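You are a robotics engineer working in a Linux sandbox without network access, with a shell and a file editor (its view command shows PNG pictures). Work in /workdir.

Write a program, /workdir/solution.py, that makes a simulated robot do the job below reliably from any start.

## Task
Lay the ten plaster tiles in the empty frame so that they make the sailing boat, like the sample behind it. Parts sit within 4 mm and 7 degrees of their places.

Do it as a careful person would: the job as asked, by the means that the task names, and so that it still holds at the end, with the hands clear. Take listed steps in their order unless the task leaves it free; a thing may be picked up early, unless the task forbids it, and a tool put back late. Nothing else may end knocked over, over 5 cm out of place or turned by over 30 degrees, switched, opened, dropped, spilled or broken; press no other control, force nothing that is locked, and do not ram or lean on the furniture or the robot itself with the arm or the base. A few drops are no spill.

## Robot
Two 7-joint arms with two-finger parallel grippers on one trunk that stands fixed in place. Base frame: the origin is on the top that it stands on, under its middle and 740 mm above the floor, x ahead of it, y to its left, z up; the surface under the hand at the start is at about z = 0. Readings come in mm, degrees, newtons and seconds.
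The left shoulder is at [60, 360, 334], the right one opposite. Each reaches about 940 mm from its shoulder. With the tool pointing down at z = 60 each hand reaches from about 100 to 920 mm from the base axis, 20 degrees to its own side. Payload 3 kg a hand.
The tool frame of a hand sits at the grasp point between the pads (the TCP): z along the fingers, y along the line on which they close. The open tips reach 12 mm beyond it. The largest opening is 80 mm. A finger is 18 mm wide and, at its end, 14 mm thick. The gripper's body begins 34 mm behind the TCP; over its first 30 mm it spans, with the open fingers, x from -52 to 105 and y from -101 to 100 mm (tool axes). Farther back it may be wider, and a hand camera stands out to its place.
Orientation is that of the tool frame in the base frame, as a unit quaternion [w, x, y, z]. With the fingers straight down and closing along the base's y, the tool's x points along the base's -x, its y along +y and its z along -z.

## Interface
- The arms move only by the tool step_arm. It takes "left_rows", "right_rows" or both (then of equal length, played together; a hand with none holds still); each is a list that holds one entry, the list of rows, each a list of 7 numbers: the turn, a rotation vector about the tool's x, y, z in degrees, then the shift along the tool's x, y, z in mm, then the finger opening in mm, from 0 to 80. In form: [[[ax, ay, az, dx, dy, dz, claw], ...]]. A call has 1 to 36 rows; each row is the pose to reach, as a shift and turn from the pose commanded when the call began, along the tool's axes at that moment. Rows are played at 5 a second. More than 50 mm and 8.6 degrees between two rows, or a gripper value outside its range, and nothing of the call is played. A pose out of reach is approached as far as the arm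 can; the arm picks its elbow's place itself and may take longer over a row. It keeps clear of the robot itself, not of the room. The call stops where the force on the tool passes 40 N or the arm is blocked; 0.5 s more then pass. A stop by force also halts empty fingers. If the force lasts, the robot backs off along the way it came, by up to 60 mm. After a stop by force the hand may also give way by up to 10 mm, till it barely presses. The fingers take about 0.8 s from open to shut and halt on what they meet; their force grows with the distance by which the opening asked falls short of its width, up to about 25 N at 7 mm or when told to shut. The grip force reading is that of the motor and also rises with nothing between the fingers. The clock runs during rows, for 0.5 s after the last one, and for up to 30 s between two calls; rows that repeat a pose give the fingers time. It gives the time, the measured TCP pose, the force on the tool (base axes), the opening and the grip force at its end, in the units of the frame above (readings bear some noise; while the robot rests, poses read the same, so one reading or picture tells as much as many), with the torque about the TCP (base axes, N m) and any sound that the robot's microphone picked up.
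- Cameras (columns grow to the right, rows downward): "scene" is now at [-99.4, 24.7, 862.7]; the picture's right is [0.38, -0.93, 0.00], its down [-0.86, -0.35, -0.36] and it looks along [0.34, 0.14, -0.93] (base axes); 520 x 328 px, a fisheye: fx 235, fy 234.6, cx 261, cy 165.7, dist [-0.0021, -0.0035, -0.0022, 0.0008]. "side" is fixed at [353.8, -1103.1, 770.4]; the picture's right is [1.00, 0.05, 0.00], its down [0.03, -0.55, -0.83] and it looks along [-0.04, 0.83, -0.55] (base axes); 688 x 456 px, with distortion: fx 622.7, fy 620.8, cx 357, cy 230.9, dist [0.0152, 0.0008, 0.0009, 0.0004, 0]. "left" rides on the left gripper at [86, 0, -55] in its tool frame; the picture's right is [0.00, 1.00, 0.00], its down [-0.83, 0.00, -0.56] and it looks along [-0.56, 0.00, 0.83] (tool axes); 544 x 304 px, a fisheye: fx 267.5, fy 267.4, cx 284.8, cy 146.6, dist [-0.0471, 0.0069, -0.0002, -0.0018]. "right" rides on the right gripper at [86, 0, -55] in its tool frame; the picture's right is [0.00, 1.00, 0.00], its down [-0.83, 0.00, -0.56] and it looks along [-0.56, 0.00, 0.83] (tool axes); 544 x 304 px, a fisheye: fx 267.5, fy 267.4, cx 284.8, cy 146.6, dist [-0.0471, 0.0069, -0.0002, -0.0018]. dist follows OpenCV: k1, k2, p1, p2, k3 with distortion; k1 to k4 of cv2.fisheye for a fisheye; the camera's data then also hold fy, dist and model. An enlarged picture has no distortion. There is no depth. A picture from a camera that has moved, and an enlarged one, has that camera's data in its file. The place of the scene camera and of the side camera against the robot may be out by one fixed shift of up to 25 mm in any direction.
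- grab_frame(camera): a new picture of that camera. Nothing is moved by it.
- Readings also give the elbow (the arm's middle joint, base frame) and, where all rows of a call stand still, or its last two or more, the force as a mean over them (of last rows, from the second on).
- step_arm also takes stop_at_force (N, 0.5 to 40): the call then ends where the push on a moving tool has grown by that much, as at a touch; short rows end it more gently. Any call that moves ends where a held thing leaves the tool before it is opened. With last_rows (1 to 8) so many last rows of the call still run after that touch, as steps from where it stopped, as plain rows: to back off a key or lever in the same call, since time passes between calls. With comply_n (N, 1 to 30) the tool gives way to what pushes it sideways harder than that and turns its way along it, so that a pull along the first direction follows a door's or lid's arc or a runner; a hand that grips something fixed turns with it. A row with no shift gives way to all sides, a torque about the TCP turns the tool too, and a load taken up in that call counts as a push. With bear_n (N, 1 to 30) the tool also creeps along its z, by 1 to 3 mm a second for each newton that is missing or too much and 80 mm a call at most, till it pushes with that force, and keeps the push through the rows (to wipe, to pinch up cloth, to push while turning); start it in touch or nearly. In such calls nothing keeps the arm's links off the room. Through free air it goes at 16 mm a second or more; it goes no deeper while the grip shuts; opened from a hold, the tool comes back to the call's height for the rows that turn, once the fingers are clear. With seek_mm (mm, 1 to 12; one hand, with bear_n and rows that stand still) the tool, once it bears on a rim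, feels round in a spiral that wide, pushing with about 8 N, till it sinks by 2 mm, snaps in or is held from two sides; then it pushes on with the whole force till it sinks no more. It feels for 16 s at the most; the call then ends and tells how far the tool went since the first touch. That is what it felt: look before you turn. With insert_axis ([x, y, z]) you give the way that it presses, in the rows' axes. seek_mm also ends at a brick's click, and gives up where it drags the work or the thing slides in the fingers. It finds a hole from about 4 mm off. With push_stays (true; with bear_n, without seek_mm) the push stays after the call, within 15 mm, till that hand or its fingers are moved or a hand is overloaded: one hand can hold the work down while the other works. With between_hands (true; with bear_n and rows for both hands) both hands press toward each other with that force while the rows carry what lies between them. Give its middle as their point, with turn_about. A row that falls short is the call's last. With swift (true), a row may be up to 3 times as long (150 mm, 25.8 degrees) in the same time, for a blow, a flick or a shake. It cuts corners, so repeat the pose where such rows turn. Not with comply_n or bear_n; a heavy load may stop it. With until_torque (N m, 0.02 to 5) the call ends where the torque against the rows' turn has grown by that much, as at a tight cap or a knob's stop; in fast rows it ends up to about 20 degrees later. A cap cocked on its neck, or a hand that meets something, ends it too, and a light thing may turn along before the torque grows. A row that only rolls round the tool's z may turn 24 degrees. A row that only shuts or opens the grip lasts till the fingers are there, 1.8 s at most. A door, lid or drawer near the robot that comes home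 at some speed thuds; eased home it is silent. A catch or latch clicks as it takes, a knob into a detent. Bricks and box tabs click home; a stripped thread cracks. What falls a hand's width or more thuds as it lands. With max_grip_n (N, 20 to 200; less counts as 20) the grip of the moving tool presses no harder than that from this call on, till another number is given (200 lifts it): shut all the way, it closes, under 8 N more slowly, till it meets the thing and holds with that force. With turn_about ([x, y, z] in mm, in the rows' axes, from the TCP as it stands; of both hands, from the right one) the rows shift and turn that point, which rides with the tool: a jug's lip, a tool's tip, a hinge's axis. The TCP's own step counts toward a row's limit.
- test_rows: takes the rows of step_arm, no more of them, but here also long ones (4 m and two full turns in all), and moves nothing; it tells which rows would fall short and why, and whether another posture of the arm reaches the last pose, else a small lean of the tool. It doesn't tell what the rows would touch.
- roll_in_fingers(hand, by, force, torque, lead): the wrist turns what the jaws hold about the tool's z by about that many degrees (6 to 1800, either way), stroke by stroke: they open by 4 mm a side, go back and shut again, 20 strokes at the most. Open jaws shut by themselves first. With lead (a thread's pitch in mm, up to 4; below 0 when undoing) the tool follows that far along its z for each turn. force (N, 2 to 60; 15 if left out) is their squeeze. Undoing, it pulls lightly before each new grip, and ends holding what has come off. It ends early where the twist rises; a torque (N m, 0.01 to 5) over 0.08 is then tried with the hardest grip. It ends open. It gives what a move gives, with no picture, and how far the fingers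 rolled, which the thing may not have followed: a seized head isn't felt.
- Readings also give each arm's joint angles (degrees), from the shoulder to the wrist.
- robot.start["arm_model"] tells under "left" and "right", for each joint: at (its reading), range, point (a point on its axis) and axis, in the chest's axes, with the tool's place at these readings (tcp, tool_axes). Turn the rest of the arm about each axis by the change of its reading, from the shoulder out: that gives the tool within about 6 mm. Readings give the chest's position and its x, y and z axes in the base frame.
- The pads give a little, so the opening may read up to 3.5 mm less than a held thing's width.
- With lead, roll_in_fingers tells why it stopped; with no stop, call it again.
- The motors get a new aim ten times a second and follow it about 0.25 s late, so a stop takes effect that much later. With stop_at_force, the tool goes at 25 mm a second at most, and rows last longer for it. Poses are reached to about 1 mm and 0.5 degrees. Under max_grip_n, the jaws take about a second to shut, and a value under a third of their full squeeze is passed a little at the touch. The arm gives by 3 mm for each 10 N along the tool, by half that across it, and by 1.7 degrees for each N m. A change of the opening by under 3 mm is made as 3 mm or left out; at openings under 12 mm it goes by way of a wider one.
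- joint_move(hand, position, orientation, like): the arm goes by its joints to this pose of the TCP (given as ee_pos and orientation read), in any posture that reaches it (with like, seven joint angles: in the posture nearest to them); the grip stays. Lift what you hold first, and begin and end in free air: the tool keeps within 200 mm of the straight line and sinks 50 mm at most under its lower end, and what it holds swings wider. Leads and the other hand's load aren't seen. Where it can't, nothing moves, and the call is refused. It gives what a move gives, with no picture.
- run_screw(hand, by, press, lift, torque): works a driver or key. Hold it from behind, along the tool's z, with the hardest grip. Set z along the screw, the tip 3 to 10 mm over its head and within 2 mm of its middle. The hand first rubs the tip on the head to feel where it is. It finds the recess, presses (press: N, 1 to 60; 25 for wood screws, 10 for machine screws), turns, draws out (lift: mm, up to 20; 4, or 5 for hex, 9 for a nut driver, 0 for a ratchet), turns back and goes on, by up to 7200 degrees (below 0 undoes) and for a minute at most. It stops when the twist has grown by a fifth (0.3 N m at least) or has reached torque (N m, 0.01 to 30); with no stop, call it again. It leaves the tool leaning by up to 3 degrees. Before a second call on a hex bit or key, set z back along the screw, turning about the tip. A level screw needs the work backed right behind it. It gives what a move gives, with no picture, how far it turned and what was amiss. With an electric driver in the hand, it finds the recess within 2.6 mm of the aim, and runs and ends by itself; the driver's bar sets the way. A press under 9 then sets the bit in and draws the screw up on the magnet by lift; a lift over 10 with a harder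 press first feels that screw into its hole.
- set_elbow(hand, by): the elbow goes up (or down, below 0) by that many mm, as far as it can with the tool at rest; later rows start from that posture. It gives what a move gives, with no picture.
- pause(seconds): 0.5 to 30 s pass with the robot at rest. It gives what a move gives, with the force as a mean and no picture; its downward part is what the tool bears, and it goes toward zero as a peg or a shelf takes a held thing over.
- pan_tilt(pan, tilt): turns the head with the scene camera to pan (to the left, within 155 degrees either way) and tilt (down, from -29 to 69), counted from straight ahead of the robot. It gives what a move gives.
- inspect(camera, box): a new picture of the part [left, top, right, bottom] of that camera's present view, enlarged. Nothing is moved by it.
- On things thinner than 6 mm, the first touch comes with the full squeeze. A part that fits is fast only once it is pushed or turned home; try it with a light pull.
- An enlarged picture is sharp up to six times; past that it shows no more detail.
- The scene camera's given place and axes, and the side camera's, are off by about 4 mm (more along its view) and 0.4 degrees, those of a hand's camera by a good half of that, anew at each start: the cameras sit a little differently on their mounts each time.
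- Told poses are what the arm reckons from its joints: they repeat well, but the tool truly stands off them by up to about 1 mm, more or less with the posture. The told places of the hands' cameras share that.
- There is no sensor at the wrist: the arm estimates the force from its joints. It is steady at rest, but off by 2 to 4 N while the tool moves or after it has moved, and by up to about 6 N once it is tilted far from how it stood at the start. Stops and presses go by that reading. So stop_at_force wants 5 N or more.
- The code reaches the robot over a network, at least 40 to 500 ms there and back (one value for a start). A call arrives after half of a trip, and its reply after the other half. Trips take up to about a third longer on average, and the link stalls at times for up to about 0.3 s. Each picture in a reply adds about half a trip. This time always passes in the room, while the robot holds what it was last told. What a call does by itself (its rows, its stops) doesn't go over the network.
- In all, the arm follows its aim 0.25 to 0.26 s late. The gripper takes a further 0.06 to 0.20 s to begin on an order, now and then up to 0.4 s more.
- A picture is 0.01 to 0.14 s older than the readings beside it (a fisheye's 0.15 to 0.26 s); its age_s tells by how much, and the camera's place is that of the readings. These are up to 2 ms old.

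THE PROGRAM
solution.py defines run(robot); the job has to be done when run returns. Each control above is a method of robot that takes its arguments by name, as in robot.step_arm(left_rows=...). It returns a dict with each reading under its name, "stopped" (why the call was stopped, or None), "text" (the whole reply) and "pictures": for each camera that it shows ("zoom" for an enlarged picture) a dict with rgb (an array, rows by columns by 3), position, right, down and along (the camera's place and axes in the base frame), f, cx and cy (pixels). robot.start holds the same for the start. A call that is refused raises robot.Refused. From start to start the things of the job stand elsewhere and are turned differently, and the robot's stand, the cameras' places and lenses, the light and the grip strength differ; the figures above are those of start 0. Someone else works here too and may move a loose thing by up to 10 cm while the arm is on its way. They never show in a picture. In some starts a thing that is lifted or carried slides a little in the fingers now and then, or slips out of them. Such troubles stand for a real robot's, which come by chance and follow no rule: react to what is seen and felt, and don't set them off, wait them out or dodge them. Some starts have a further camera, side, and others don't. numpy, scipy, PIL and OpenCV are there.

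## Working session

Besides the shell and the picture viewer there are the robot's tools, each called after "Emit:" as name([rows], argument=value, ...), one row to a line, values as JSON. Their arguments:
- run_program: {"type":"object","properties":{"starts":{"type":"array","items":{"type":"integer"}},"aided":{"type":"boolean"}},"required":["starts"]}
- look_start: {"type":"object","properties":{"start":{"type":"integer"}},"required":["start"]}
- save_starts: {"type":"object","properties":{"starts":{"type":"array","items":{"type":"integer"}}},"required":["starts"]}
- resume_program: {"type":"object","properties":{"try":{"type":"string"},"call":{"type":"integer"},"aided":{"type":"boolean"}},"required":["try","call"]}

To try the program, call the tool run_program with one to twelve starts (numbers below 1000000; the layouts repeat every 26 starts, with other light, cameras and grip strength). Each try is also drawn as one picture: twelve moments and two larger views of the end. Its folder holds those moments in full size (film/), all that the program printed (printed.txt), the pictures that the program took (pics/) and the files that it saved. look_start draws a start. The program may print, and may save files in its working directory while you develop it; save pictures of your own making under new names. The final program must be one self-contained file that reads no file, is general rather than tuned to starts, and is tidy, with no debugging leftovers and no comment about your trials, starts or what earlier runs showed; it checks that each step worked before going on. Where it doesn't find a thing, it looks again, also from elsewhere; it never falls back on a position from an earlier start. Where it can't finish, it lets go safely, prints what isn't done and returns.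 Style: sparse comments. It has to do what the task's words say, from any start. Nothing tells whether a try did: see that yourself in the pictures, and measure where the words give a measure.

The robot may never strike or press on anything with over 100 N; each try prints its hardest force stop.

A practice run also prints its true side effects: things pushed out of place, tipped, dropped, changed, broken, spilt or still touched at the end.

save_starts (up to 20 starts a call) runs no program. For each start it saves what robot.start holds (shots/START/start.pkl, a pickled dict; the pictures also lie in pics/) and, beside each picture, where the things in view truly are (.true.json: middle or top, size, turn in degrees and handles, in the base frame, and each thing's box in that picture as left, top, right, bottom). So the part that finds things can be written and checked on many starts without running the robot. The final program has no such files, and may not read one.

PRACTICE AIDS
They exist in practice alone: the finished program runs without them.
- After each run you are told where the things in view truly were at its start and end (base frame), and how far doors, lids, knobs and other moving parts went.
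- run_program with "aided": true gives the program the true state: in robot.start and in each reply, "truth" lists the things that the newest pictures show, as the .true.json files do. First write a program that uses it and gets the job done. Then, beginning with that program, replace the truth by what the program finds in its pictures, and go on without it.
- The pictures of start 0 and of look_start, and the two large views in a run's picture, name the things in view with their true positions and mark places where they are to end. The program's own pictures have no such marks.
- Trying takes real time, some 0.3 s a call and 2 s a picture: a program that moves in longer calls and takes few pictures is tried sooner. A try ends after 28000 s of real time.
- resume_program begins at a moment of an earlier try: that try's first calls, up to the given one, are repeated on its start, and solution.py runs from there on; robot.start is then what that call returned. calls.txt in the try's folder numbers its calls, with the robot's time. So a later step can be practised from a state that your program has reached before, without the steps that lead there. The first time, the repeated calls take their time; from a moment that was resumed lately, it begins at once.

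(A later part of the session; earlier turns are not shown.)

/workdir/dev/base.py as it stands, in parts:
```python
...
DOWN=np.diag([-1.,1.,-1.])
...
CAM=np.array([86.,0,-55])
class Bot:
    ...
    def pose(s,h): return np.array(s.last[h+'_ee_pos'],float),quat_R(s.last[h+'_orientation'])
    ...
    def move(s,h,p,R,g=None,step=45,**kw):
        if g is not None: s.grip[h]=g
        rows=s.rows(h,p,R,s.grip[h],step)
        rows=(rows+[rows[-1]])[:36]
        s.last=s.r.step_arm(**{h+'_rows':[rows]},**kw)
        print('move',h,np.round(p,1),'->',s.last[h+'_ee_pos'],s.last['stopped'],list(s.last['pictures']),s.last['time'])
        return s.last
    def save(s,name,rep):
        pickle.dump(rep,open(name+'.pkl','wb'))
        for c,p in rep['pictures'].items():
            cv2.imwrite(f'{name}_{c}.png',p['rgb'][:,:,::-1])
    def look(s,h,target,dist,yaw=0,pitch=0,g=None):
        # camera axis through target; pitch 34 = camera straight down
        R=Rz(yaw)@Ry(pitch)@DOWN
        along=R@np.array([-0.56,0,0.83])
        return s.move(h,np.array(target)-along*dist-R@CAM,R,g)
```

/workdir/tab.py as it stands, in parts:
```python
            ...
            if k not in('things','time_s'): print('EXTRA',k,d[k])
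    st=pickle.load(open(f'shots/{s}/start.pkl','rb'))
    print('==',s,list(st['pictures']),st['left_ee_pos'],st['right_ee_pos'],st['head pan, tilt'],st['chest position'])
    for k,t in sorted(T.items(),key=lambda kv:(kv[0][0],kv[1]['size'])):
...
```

View /workdir/runs/004_start0/film.png

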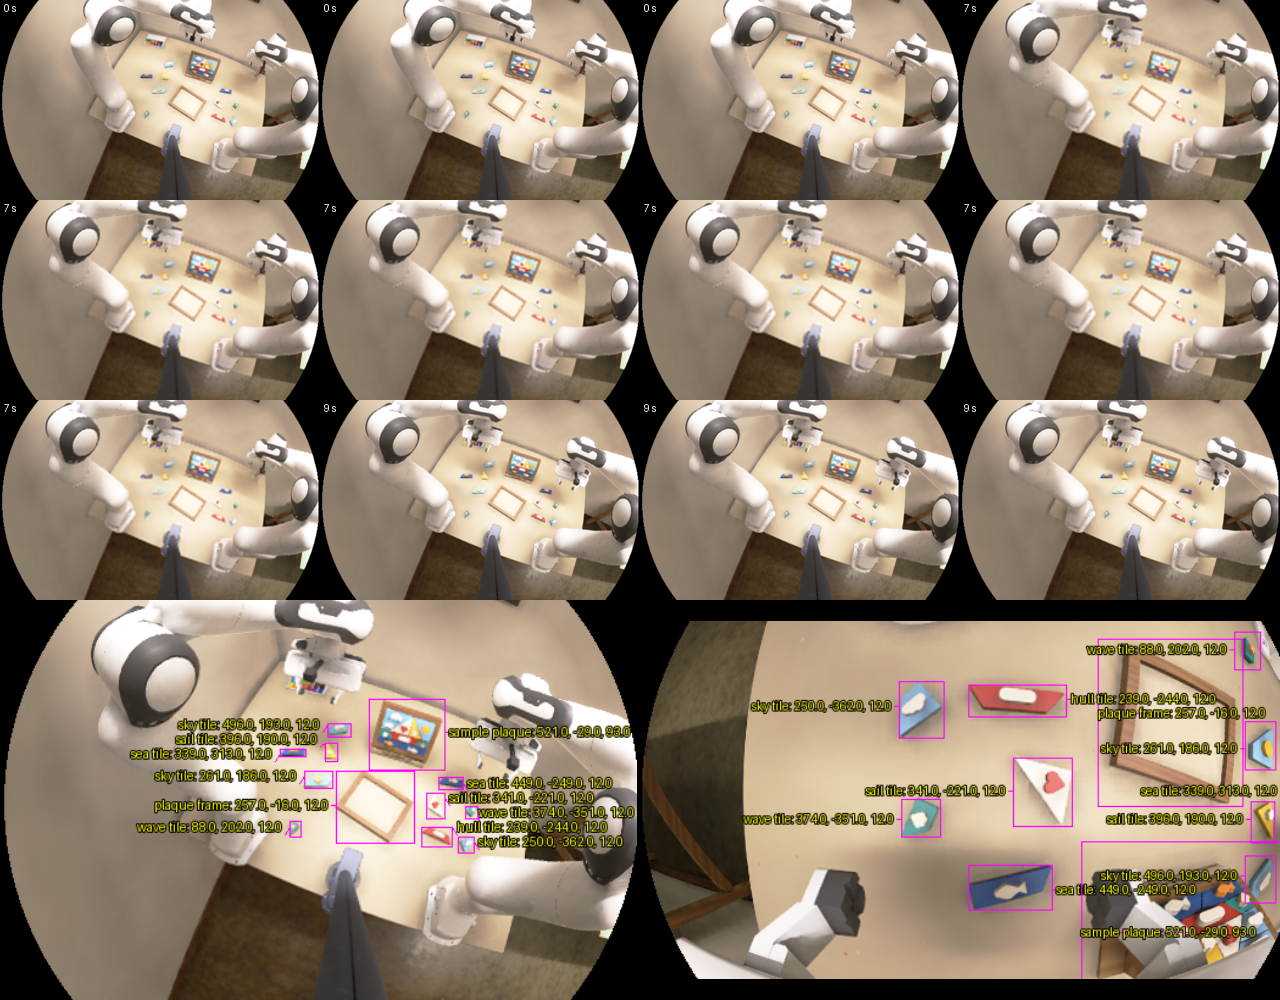

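View /workdir/runs/004_start0/samp2_zoom.png

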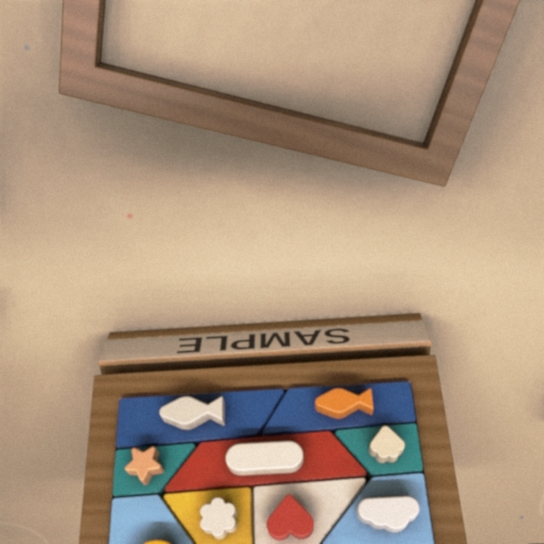

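View /workdir/runs/004_start0/fr1_zoom.png

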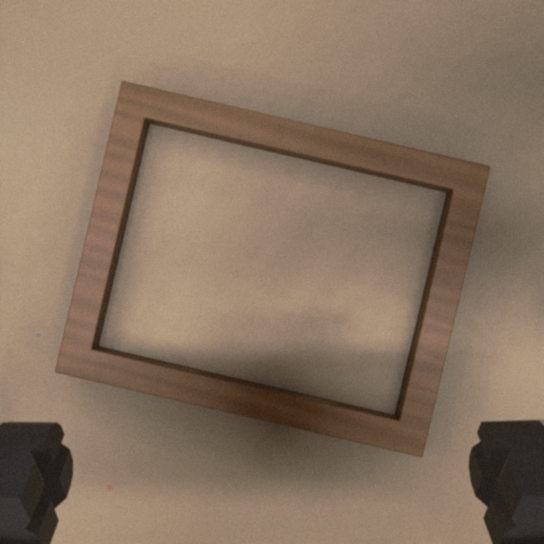

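View /workdir/runs/004_start0/tl1_zoom.png

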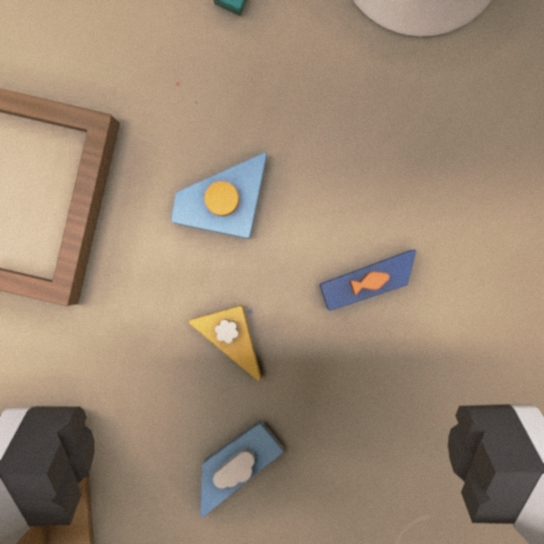

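View /workdir/runs/004_start0/tr1_zoom.png

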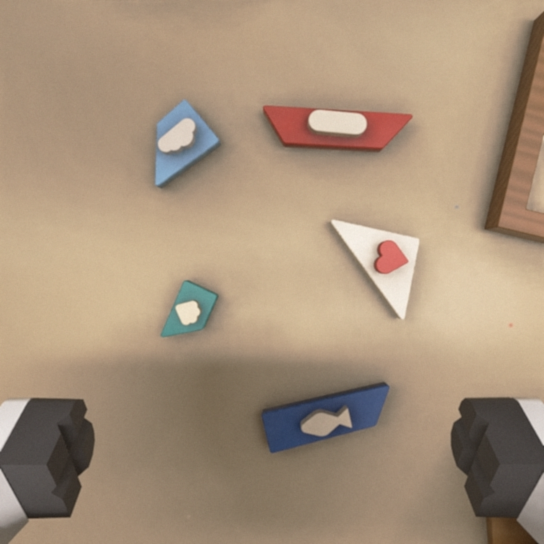

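View /workdir/runs/004_start0/scene2_zoom.png

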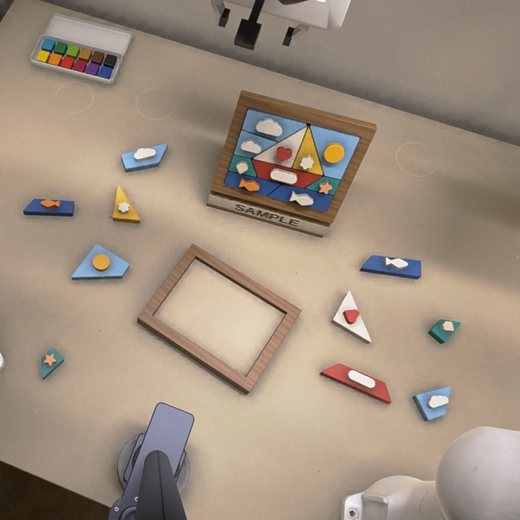

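View /workdir/runs/004_start0/side1_zoom.png

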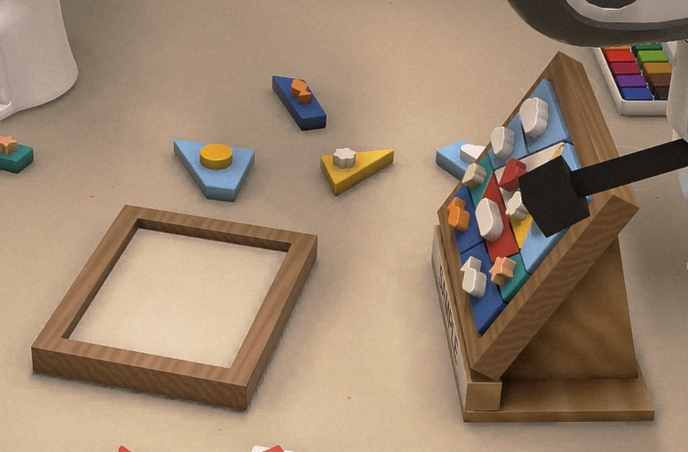

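```bash
cd /workdir; cat >> dev/base.py <<'E'
    def fish(s,h,P):
        c=s.r.start['pictures'][h]
        p,R=s.pose(h)
        A=R@np.array([[0,1,0],[-0.8275,0,-0.5614],[-0.5614,0,0.8275]]).T
        X=(np.atleast_2d(P)-(p+R@CAM))@A
        r=np.hypot(X[:,0],X[:,1]); th=np.arctan2(r,X[:,2]); k=c['dist']
        td=th*(1+k[0]*th**2+k[1]*th**4+k[2]*th**6+k[3]*th**8)
        return np.c_[c['cx']+c['f']*td*X[:,0]/np.maximum(r,1e-9),c['cy']+c['fy']*td*X[:,1]/np.maximum(r,1e-9)]
    def zoom(s,h,c,rad,name,z=(0,24)):
        P=np.array([[c[0]+rad*np.cos(a),c[1]+rad*np.sin(a),zz] for a in np.arange(0,6.3,.4) for zz in z])
        uv=s.fish(h,P); H,W=s.r.start['pictures'][h]['rgb'].shape[:2]
        box=[int(max(0,uv[:,0].min())),int(max(0,uv[:,1].min())),int(min(W,uv[:,0].max()+1)),int(min(H,uv[:,1].max()+1))]
        r=s.r.inspect(camera=h,box=box); r['hand']=h; r['pose']=s.pose(h); r['box']=box
        s.save(name,r); z=r['pictures']['zoom']; print(name,box,r['text'][:30],z['f'],z['cx'],z['cy'],z['rgb'].shape)
E
cat dev/base.py > solution.py; cat >> solution.py <<'E'
def run(robot):
    b=Bot(robot)
    T=[t for t in robot.start['truth']] if isinstance(robot.start['truth'],list) else robot.start['truth']
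    print(type(T),T[0])
    tiles={(t['name'],tuple(t['size'])):t for t in T if 'tile' in t['name']}
    print(len(tiles))
    b.move('left',[400,250,300],DOWN)
    for h in ('left','right'):
        for k,t in tiles.items():
            c=t['centre']
            if (c[1]>0)!=(h=='left'): continue
            nm=k[0].split()[0]+str(int(k[1][0]))
            rad=max(k[1][:2])/2+14
            b.look(h,[c[0],c[1],12],300 if c[0]>430 else 230,0,34); b.zoom(h,c,rad,nm+'_0')
            sg=1 if h=='left' else -1
            for i,y in enumerate((-70*sg,-140*sg)):
                b.look(h,[c[0],c[1],12],320,y,0); b.zoom(h,c,rad,f'{nm}_{i+1}')
            b.look(h,[c[0],c[1],12],320,-70*sg,0)
        if h=='left':
            c=[257,-16,12]
            for i,(y,p) in enumerate([(0,34),(-45,20),(-90,0),(-135,0),(-90,34),(0,0)]):
                b.look(h,c,330,y,p); b.zoom(h,c,135,f'frame_{i}')
            c=[515,-29,100]
            for i,(y,p) in enumerate([(0,-5),(-25,-5),(20,-5),(0,20)]):
                b.look(h,c,300,y,p); b.zoom(h,c,110,f'sample_{i}',z=(40,160))
            b.move('left',[450,350,300],DOWN)
E
```

```text
(no output)
```

Emit:
run_program(starts=[0], aided=true)

```text
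start 0: the program crashed; ended at 30 s after 50 calls; force stops 0; side effects: pressed on wallx- with the arm or base; picture: runs/005_start0/film.png
truly, at the start (base frame, mm): plaque frame middle [257.0, -16.0, 12.0], turned -104.0 degrees; sea tile middle [339.0, 313.0, 12.0], turned 108.0 degrees; sea tile middle [449.0, -249.0, 12.0], turned -77.0 degrees; wave tile middle [374.0, -351.0, 12.0], turned -26.0 degrees; wave tile middle [88.0, 202.0, 12.0], turned -25.0 degrees; hull tile middle [239.0, -244.0, 12.0], turned 85.0 degrees; sail tile middle [341.0, -221.0, 12.0], turned 167.0 degrees; sail tile middle [396.0, 190.0, 12.0], turned -76.0 degrees; sky tile middle [250.0, -362.0, 12.0], turned -50.0 degrees; sky tile middle [496.0, 193.0, 12.0], turned -51.0 degrees; sky tile middle [261.0, 186.0, 12.0], turned -12.0 degrees; art brush middle [703.0, -475.0, 125.0], turned 5.0 degrees; art brush middle [710.0, -485.0, 126.0], turned 8.0 degrees; art brush middle [695.0, -508.0, 126.0], turned -72.0 degrees; art brush middle [705.0, -502.0, 126.0], turned -41.0 degrees; sample plaque middle [521.0, -29.0, 93.0], turned -86.0 degrees
truly, at the end (base frame, mm): plaque frame middle [257.0, -16.0, 12.0], turned -104.0 degrees; sea tile middle [339.0, 313.0, 12.0], turned 108.0 degrees; sea tile middle [449.0, -249.0, 12.0], turned -77.0 degrees; wave tile middle [374.0, -351.0, 12.0], turned -26.0 degrees; wave tile middle [88.0, 202.0, 12.0], turned -25.0 degrees; hull tile middle [239.0, -244.0, 12.0], turned 85.0 degrees; sail tile middle [341.0, -221.0, 12.0], turned 167.0 degrees; sail tile middle [396.0, 190.0, 12.0], turned -76.0 degrees; sky tile middle [250.0, -362.0, 12.0], turned -50.0 degrees; sky tile middle [496.0, 193.0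, 12.0], turned -51.0 degrees; sky tile middle [261.0, 186.0, 12.0], turned -12.0 degrees; art brush middle [703.0, -475.0, 125.0], turned 5.0 degrees; art brush middle [710.0, -485.0, 126.0], turned 8.0 degrees; art brush middle [695.0, -508.0, 126.0], turned -72.0 degrees; art brush middle [705.0, -502.0, 126.0], turned -41.0 degrees; tall glass middle [688.0, -489.0, 75.0], turned -90.0 degrees
se is now the measured one [] 24.2
frame_0 [99, 215, 227, 304] 2.44 times; it has an f, cx an 653.3 691.2 -108.4 (544, 544, 3)
move left [244.3  -3.3 251.5] -> [306.6, 398.8, 208.9] stopped in row 1 (left hand): the arm was blocked (forearm on something outside); the commanded pose is now the measured one [] 25.1
frame_1 [99, 216, 228, 304] 2.43 times; it has an f, cx an 650.5 688.3 -108.1 (544, 544, 3)
move left [257.   82.8 230.9] -> [305.2, 399.3, 208.0] stopped in row 1 (left hand): the arm was blocked (forearm on something outside); the commanded pose is now the measured one [] 26.0
frame_2 [100, 217, 228, 304] 2.46 times; it has an f, cx an 658.0 690.0 -112.7 (544, 544, 3)
move left [326.9  53.9 230.9] -> [304.2, 399.8, 207.2] stopped in row 1 (left hand): the arm was blocked (forearm on something outside); the commanded pose is now the measured one [] 26.9
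frame_3 [100, 219, 228, 304] 2.46 times; it has an f, cx an 658.5 690.4 -115.6 (544, 544, 3)
move left [257.  -56.5 248.7] -> [303.1, 400.3, 206.5] stopped in row 1 (left hand): the arm was blocked (forearm on something outside); the commanded pose is now the measured one [] 27.8
frame_4 [100, 221, 229, 304] 2.45 times; it has an f, cx an 655.3 687.0 -116.4 (544, 544, 3)
move left [158.2 -16.  230.9] -> [302.3, 401.2, 206.3] stopped in row 1 (left hand): the arm was blocked (forearm on something outside); the commanded pose is now the measured one [] 28.7
frame_5 [100, 222, 229, 304] 2.45 times; it has an f, cx an 655.6 687.5 -118.2 (544, 544, 3)
move left [416.4 -29.  286.1] -> [302.1, 401.9, 205.7] stopped in row 1 (left hand): the arm was blocked (forearm on something outside); the commanded pose is now the measured one [] 29.6
Traceback (most recent call last):
  File "solution.py", line 73, in run
    b.look(h,c,300,y,p); b.zoom(h,c,110,f'sample_{i}',z=(40,160))
                         ~~~~~~^^^^^^^^^^^^^^^^^^^^^^^^^^^^^^^^^^
  File "solution.py", line 47, in zoom
    r=s.r.inspect(camera=h,box=box); r['hand']=h; r['pose']=s.pose(h); r['box']=box
Refused: 313 is not a number from 0 to 304
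```

```bash
cd /workdir; head -60 runs/005_start0/printed.txt | cut -c1-260; grep -h -A22 "" /dev/null; python3 -c "
import pickle
r=pickle.load(open('runs/005_start0/frame_0.pkl','rb')); print([k for k in r])"
```

```text
<class 'list'> {'name': 'plaque frame', 'centre': [257.0, -16.0, 12.0], 'size': [202.0, 160.0, 24.0], 'yaw': -104.0, 'tilt': 0, 'foot_top_z': [0.0, 24.0]}
10
move left [400 250 300] -> [400.0, 250.2, 299.3] None [] 2.0
move left [379.5 313.  148.6] -> [379.6, 314.0, 148.9] None [] 3.7
sea85_0 [215, 78, 351, 214] 3.79 times; it has an f, cx an 1014.7 279.6 274.4 (544, 544, 3)
move left [307.1 400.6 222.6] -> [309.7, 394.3, 212.2] stopped in row 11 (left hand): the arm was blocked (forearm on something outside); the commanded pose is now the measured one [] 7.5
sea85_1 [230, 110, 330, 203] 5.28 times; it has an f, cx an 1411.2 298.8 216.7 (544, 544, 3)
move left [410.4 372.9 222.6] -> [309.2, 394.7, 211.6] stopped in row 2 (left hand): the arm was blocked (forearm on something outside); the commanded pose is now the measured one [] 8.4
sea85_2 [231, 112, 331, 205] 5.26 times; it has an f, cx an 1407.4 293.0 205.7 (544, 544, 3)
move left [307.1 400.6 222.6] -> [308.7, 394.9, 211.3] stopped in row 1 (left hand): the arm was blocked (forearm on something outside); the commanded pose is now the measured one [] 9.3
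move left [128.5 202.  148.6] -> [308.5, 395.3, 211.1] stopped in row 1 (left hand): the arm was blocked (forearm on something outside); the commanded pose is now the measured one [] 10.1
wave44_0 [73, 117, 116, 169] 6.36 times; it has an f, cx an 1701.9 1818.7 303.1 (544, 544, 3)
move left [ 56.1 289.6 222.6] -> [307.8, 396.1, 210.8] stopped in row 1 (left hand): the arm was blocked (forearm on something outside); the commanded pose is now the measured one [] 11.0
wave44_1 [73, 118, 117, 170] 6.24 times; it has an f, cx an 1670.0 1783.6 294.0 (544, 544, 3)
move left [159.4 261.9 222.6] -> [307.3, 396.8, 210.7] stopped in row 1 (left hand): the arm was blocked (forearm on something outside); the commanded pose is now the measured one [] 11.9
wave44_2 [73, 120, 117, 172] 6.26 times; it has an f, cx an 1675.2 1787.5 276.9 (544, 544, 3)
move left [ 56.1 289.6 222.6] -> [306.6, 397.3, 210.0] stopped in row 1 (left hand): the arm was blocked (forearm on something outside); the commanded pose is now the measured one [] 12.8
move left [436.5 190.  148.6] -> [306.8, 397.6, 210.0] stopped in row 2 (left hand): the arm was blocked (forearm on something outside); the commanded pose is now the measured one [] 13.6
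sail47_0 [244, 216, 308, 268] 7.59 times; it has an f, cx an 2029.4 345.9 -504.3 (544, 544, 3)
move left [364.1 277.6 222.6] -> [306.9, 398.0, 209.9] stopped in row 1 (left hand): the arm was blocked (forearm on something outside); the commanded pose is now the measured one [] 14.5
sail47_1 [243, 216, 307, 268] 7.59 times; it has an f, cx an 2029.4 354.2 -504.3 (544, 544, 3)
move left [467.4 249.9 222.6] -> [307.2, 398.2, 210.0] stopped in row 2 (left hand): the arm was blocked (forearm on something outside); the commanded pose is now the measured one [] 15.5
sail47_2 [243, 216, 307, 268] 7.59 times; it has an f, cx an 2029.4 354.2 -504.3 (544, 544, 3)
move left [364.1 277.6 222.6] -> [306.9, 398.5, 209.8] stopped in row 1 (left hand): the arm was blocked (forearm on something outside); the commanded pose is now the measured one [] 16.3
move left [536.5 193.  218.7] -> [307.1, 398.7, 210.4] stopped in row 2 (left hand): the arm was blocked (forearm on something outside); the commanded pose is now the measured one [] 17.1
sky88_0 [294, 233, 368, 287] 6.18 times; it has an f, cx an 1654.4 -59.3 -515.5 (544, 544, 3)
move left [464.1 280.6 222.6] -> [308.4, 398.5, 210.5] stopped in row 2 (left hand): the arm was blocked; the commanded pose is now the measured one [] 18.1
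sky88_1 [293, 232, 367, 286] 6.21 times; it has an f, cx an 1662.1 -52.8 -510.6 (544, 544, 3)
move left [567.4 252.9 222.6] -> [309.2, 398.2, 210.9] stopped in row 2 (left hand): the arm was blocked (forearm on something outside); the commanded pose is now the measured one [] 19.0
sky88_2 [293, 231, 366, 285] 6.31 times; it has an f, cx an 1688.5 -53.6 -514.5 (544, 544, 3)
move left [464.1 280.6 222.6] -> [310.1, 398.1, 211.1] stopped in row 2 (left hand): the arm was blocked; the commanded pose is now the measured one [] 19.9
move left [301.5 186.  148.6] -> [310.0, 396.4, 210.9] stopped in row 2 (left hand): the arm was blocked; the commanded pose is now the measured one [] 20.8
sky73_0 [151, 171, 223, 237] 5.85 times; it has an f, cx an 1564.5 913.7 -110.0 (544, 544, 3)
move left [229.1 273.6 222.6] -> [309.5, 396.9, 210.8] stopped in row 1 (left hand): the arm was blocked (forearm on something outside); the commanded pose is now the measured one [] 21.6
sky73_1 [151, 172, 222, 238] 5.91 times; it has an f, cx an 1580.8 924.0 -120.8 (544, 544, 3)
move left [332.4 245.9 222.6] -> [309.1, 397.4, 210.0] stopped in row 1 (left hand): the arm was blocked (forearm on something outside); the commanded pose is now the measured one [] 22.5
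sky73_2 [151, 174, 223, 239] 5.84 times; it has an f, cx an 1562.2 913.9 -126.2 (544, 544, 3)
move left [229.1 273.6 222.6] -> [308.5, 398.4, 209.7] stopped in row 1 (left hand): the arm was blocked (forearm on something outside); the commanded pose is now the measured one [] 23.4
move left [297.5 -16.  248.7] -> [307.5, 398.2, 209.4] stopped in row 2 (left hand): the arm was blocked (forearm on something outside); the commanded pose is now the measured one [] 24.2
frame_0 [99, 215, 227, 304] 2.44 times; it has an f, cx an 653.3 691.2 -108.4 (544, 544, 3)
move left [244.3  -3.3 251.5] -> [306.6, 398.8, 208.9] stopped in row 1 (left hand): the arm was blocked (forearm on something outside); the commanded pose is now the measured one [] 25.1
frame_1 [99, 216, 228, 304] 2.43 times; it has an f, cx an 650.5 688.3 -108.1 (544, 544, 3)
move left [257.   82.8 230.9] -> [305.2, 399.3, 208.0] stopped in row 1 (left hand): the arm was blocked (forearm on something outside); the commanded pose is now the measured one [] 26.0
frame_2 [100, 217, 228, 304] 2.46 times; it has an f, cx an 658.0 690.0 -112.7 (544, 544, 3)
move left [326.9  53.9 230.9] -> [304.2, 399.8, 207.2] stopped in row 1 (left hand): the arm was blocked (forearm on something outside); the commanded pose is now the measured one [] 26.9
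frame_3 [100, 219, 228, 304] 2.46 times; it has an f, cx an 658.5 690.4 -115.6 (544, 544, 3)
move left [257.  -56.5 248.7] -> [303.1, 400.3, 206.5] stopped in row 1 (left hand): the arm was blocked (forearm on something outside); the commanded pose is now the measured one [] 27.8
frame_4 [100, 221, 229, 304] 2.45 times; it has an f, cx an 655.3 687.0 -116.4 (544, 544, 3)
move left [158.2 -16.  230.9] -> [302.3, 401.2, 206.3] stopped in row 1 (left hand): the arm was blocked (forearm on something outside); the commanded pose is now the measured one [] 28.7
frame_5 [100, 222, 229, 304] 2.45 times; it has an f, cx an 655.6 687.5 -118.2 (544, 544, 3)
move left [416.4 -29.  286.1] -> [302.1, 401.9, 205.7] stopped in row 1 (left hand): the arm was blocked (forearm on something outside); the commanded pose is now the measured one [] 29.6
Traceback (most recent call last):
  File "solution.py", line 73, in run
    b.look(h,c,300,y,p); b.zoom(h,c,110,f'sample_{i}',z=(40,160))
                         ~~~~~~^^^^^^^^^^^^^^^^^^^^^^^^^^^^^^^^^^
  File "solution.py", line 47, in zoom
['stopped', 'text', '2.44 times; it has an f, cx and cy of its own', 'truth', 'pictures', 'hand', 'pose', 'box']
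```

View /workdir/runs/005_start0/film.png

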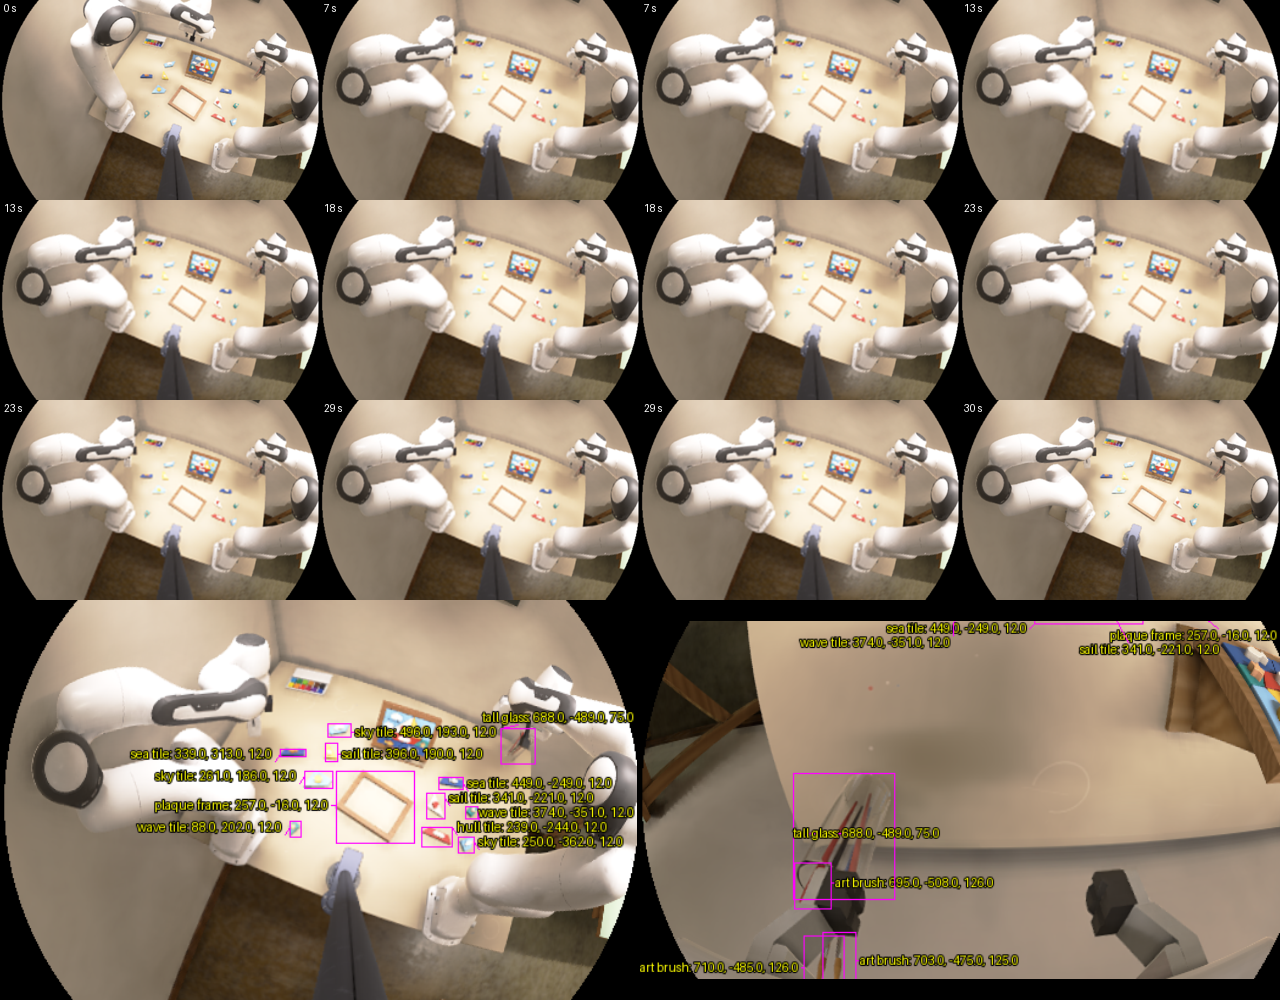

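```bash
cd /workdir; cat > dev/cam.py <<'E'
import numpy as np, cv2, pickle, json
def project(c,P):
    P=np.asarray(P,float)
    A=np.array([c['right'],c['down'],c['along']],float)
    X=(P-np.array(c['position']))@A.T
    x,y,z=X[...,0],X[...,1],X[...,2]
    m=c.get('model'); fy=c.get('fy',c['f'])
    if m=='fisheye':
        r=np.hypot(x,y); th=np.arctan2(r,z); k=c['dist']
        s=th*(1+k[0]*th**2+k[1]*th**4+k[2]*th**6+k[3]*th**8)/np.maximum(r,1e-9)
        u,v=x*s,y*s
    else:
        u,v=x/z,y/z
        if m=='radial':
            k=c['dist']; r2=u*u+v*v; s=1+k[0]*r2+k[1]*r2*r2+k[4]*r2**3
            u,v=u*s+2*k[2]*u*v+k[3]*(r2+2*u*u),v*s+k[2]*(r2+2*v*v)+2*k[3]*u*v
    return np.stack([c['cx']+c['f']*u,c['cy']+fy*v],-1)
def ortho(c,x0,x1,y0,y1,res,z):
    X,Y=np.meshgrid(np.arange(x1,x0,-res),np.arange(y1,y0,-res),indexing='ij')
    uv=project(c,np.stack([X,Y,np.full_like(X,z,dtype=float)],-1)).astype(np.float32)
    return cv2.remap(c['rgb'],uv[...,0],uv[...,1],cv2.INTER_LINEAR)
E
cat > t1.py <<'E'
import sys; sys.path.insert(0,'dev')
from cam import *
ims=[]
for s in (0,1,9,7):
    st=pickle.load(open(f'shots/{s}/start.pkl','rb'))
    im=ortho(st['pictures']['scene'],-200,1000,-800,900,2.5,0).copy()
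    for y in range(-800,900,100):
        u=int((900-y)/2.5); cv2.line(im,(u,0),(u,8),(255,0,0),1); cv2.putText(im,str(y),(u-12,20),0,.3,(255,0,0))
    for x in range(-200,1000,100):
        v=int((1000-x)/2.5); cv2.line(im,(0,v),(8,v),(255,0,0),1); cv2.putText(im,str(x),(10,v+3),0,.3,(255,0,0))
    ims.append(im)
cv2.imwrite('v.png',np.vstack([np.hstack(ims[:2]),np.hstack(ims[2:])])[:,:,::-1])
ims=[pickle.load(open(f'shots/{s}/start.pkl','rb'))['pictures']['side']['rgb'] for s in (3,5,9,20)]
cv2.imwrite('v2.png',np.vstack([np.hstack(ims[:2]),np.hstack(ims[2:])])[:,:,::-1])
for s in range(26):
    st=pickle.load(open(f'shots/{s}/start.pkl','rb')); p=st['pictures']
    print(s,p['scene']['position'],p['scene']['f'],p['scene']['rgb'].shape,p['side']['position'],p['left']['f'],p['left']['cx'],p['left']['cy'],p['left']['rgb'].shape,p['left'].get('model'))
E
python3 t1.py
```

```text
0 [-99.4  24.7 862.7] 235.0 (328, 520, 3) [  353.8 -1103.1   770.4] 267.5 284.8 146.6 (304, 544, 3) fisheye
1 [-103.3   32.7  862.7] 235.0 (328, 520, 3) [ 194.6 -659.9  800.6] 267.5 284.8 146.6 (304, 544, 3) fisheye
2 [-88.6 -30.4 871.9] 235.0 (328, 520, 3) [  88.  -718.   660.1] 267.5 284.8 146.6 (304, 544, 3) fisheye
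3 [-97.7  29.2 864.9] 235.0 (328, 520, 3) [ 195.3 -754.3  682.6] 267.5 284.8 146.6 (304, 544, 3) fisheye
4 [-79.   13.1 875.9] 235.0 (328, 520, 3) [ 350.4 -602.5  750.1] 267.5 284.8 146.6 (304, 544, 3) fisheye
5 [-74.4 -38.3 888.8] 235.0 (328, 520, 3) [ 153.4 -855.4  679.1] 267.5 284.8 146.6 (304, 544, 3) fisheye
6 [-95.9 -13.3 862.8] 235.0 (328, 520, 3) [  203.  -1049.2   778. ] 267.5 284.8 146.6 (304, 544, 3) fisheye
7 [-88.4  11.  867.7] 235.0 (328, 520, 3) [ 230.8 -707.4  777.8] 267.5 284.8 146.6 (304, 544, 3) fisheye
8 [-97.5 -19.1 862.7] 235.0 (328, 520, 3) [ 265.1 -896.6  897.6] 267.5 284.8 146.6 (304, 544, 3) fisheye
9 [-94.6  31.3 867.8] 235.0 (328, 520, 3) [ 555.8 -432.8  826. ] 267.5 284.8 146.6 (304, 544, 3) fisheye
10 [-94.6   2.9 862.7] 235.0 (328, 520, 3) [ 191.4 -767.   777.2] 267.5 284.8 146.6 (304, 544, 3) fisheye
11 [-79.8  48.1 888.6] 235.0 (328, 520, 3) [ 264.3 -675.2  667.1] 267.5 284.8 146.6 (304, 544, 3) fisheye
12 [-98.4  22.  862.7] 235.0 (328, 520, 3) [ 147.1 -666.8  717.5] 267.5 284.8 146.6 (304, 544, 3) fisheye
13 [-77.1  16.8 878.4] 235.0 (328, 520, 3) [ 161.2 -617.6  717.6] 267.5 284.8 146.6 (304, 544, 3) fisheye
14 [-97.1  17.9 862.8] 235.0 (328, 520, 3) [ 397.8 -622.   747.7] 267.5 284.8 146.6 (304, 544, 3) fisheye
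15 [-94.3  28.7 867.1] 235.0 (328, 520, 3) [-197.5  115.   899.5] 267.5 284.8 146.6 (304, 544, 3) fisheye
16 [-66.   15.  890.7] 235.0 (328, 520, 3) [ 106.1 -721.5  722.1] 267.5 284.8 146.6 (304, 544, 3) fisheye
17 [-95.1  18.2 864.1] 235.0 (328, 520, 3) [ 326.5 -722.7  689.9] 267.5 284.8 146.6 (304, 544, 3) fisheye
18 [-6.130e+01  6.000e-01  8.958e+02] 235.0 (328, 520, 3) [ 399.1 -946.3 1488.8] 267.5 284.8 146.6 (304, 544, 3) fisheye
19 [-99.4  24.6 862.7] 235.0 (328, 520, 3) [ 391.3 -480.8  653.8] 267.5 284.8 146.6 (304, 544, 3) fisheye
20 [-102.6   34.1  863.6] 235.0 (328, 520, 3) [ 344.7 -714.   719.8] 267.5 284.8 146.6 (304, 544, 3) fisheye
21 [-85.1 -15.6 871. ] 235.0 (328, 520, 3) [ 129.4 -676.8  832.2] 267.5 284.8 146.6 (304, 544, 3) fisheye
22 [-74.2 -13.4 880.7] 235.0 (328, 520, 3) [-207.6 -126.9  875.1] 267.5 284.8 146.6 (304, 544, 3) fisheye
23 [-74.2  20.6 882.3] 235.0 (328, 520, 3) [ 130.4 -654.8  787.1] 267.5 284.8 146.6 (304, 544, 3) fisheye
24 [-90.4  -6.4 865.7] 235.0 (328, 520, 3) [ 124.9 -691.3  793.6] 267.5 284.8 146.6 (304, 544, 3) fisheye
25 [-100.1  -26.1  862.7] 235.0 (328, 520, 3) [ 379.3 -700.1  613.6] 267.5 284.8 146.6 (304, 544, 3) fisheye
```

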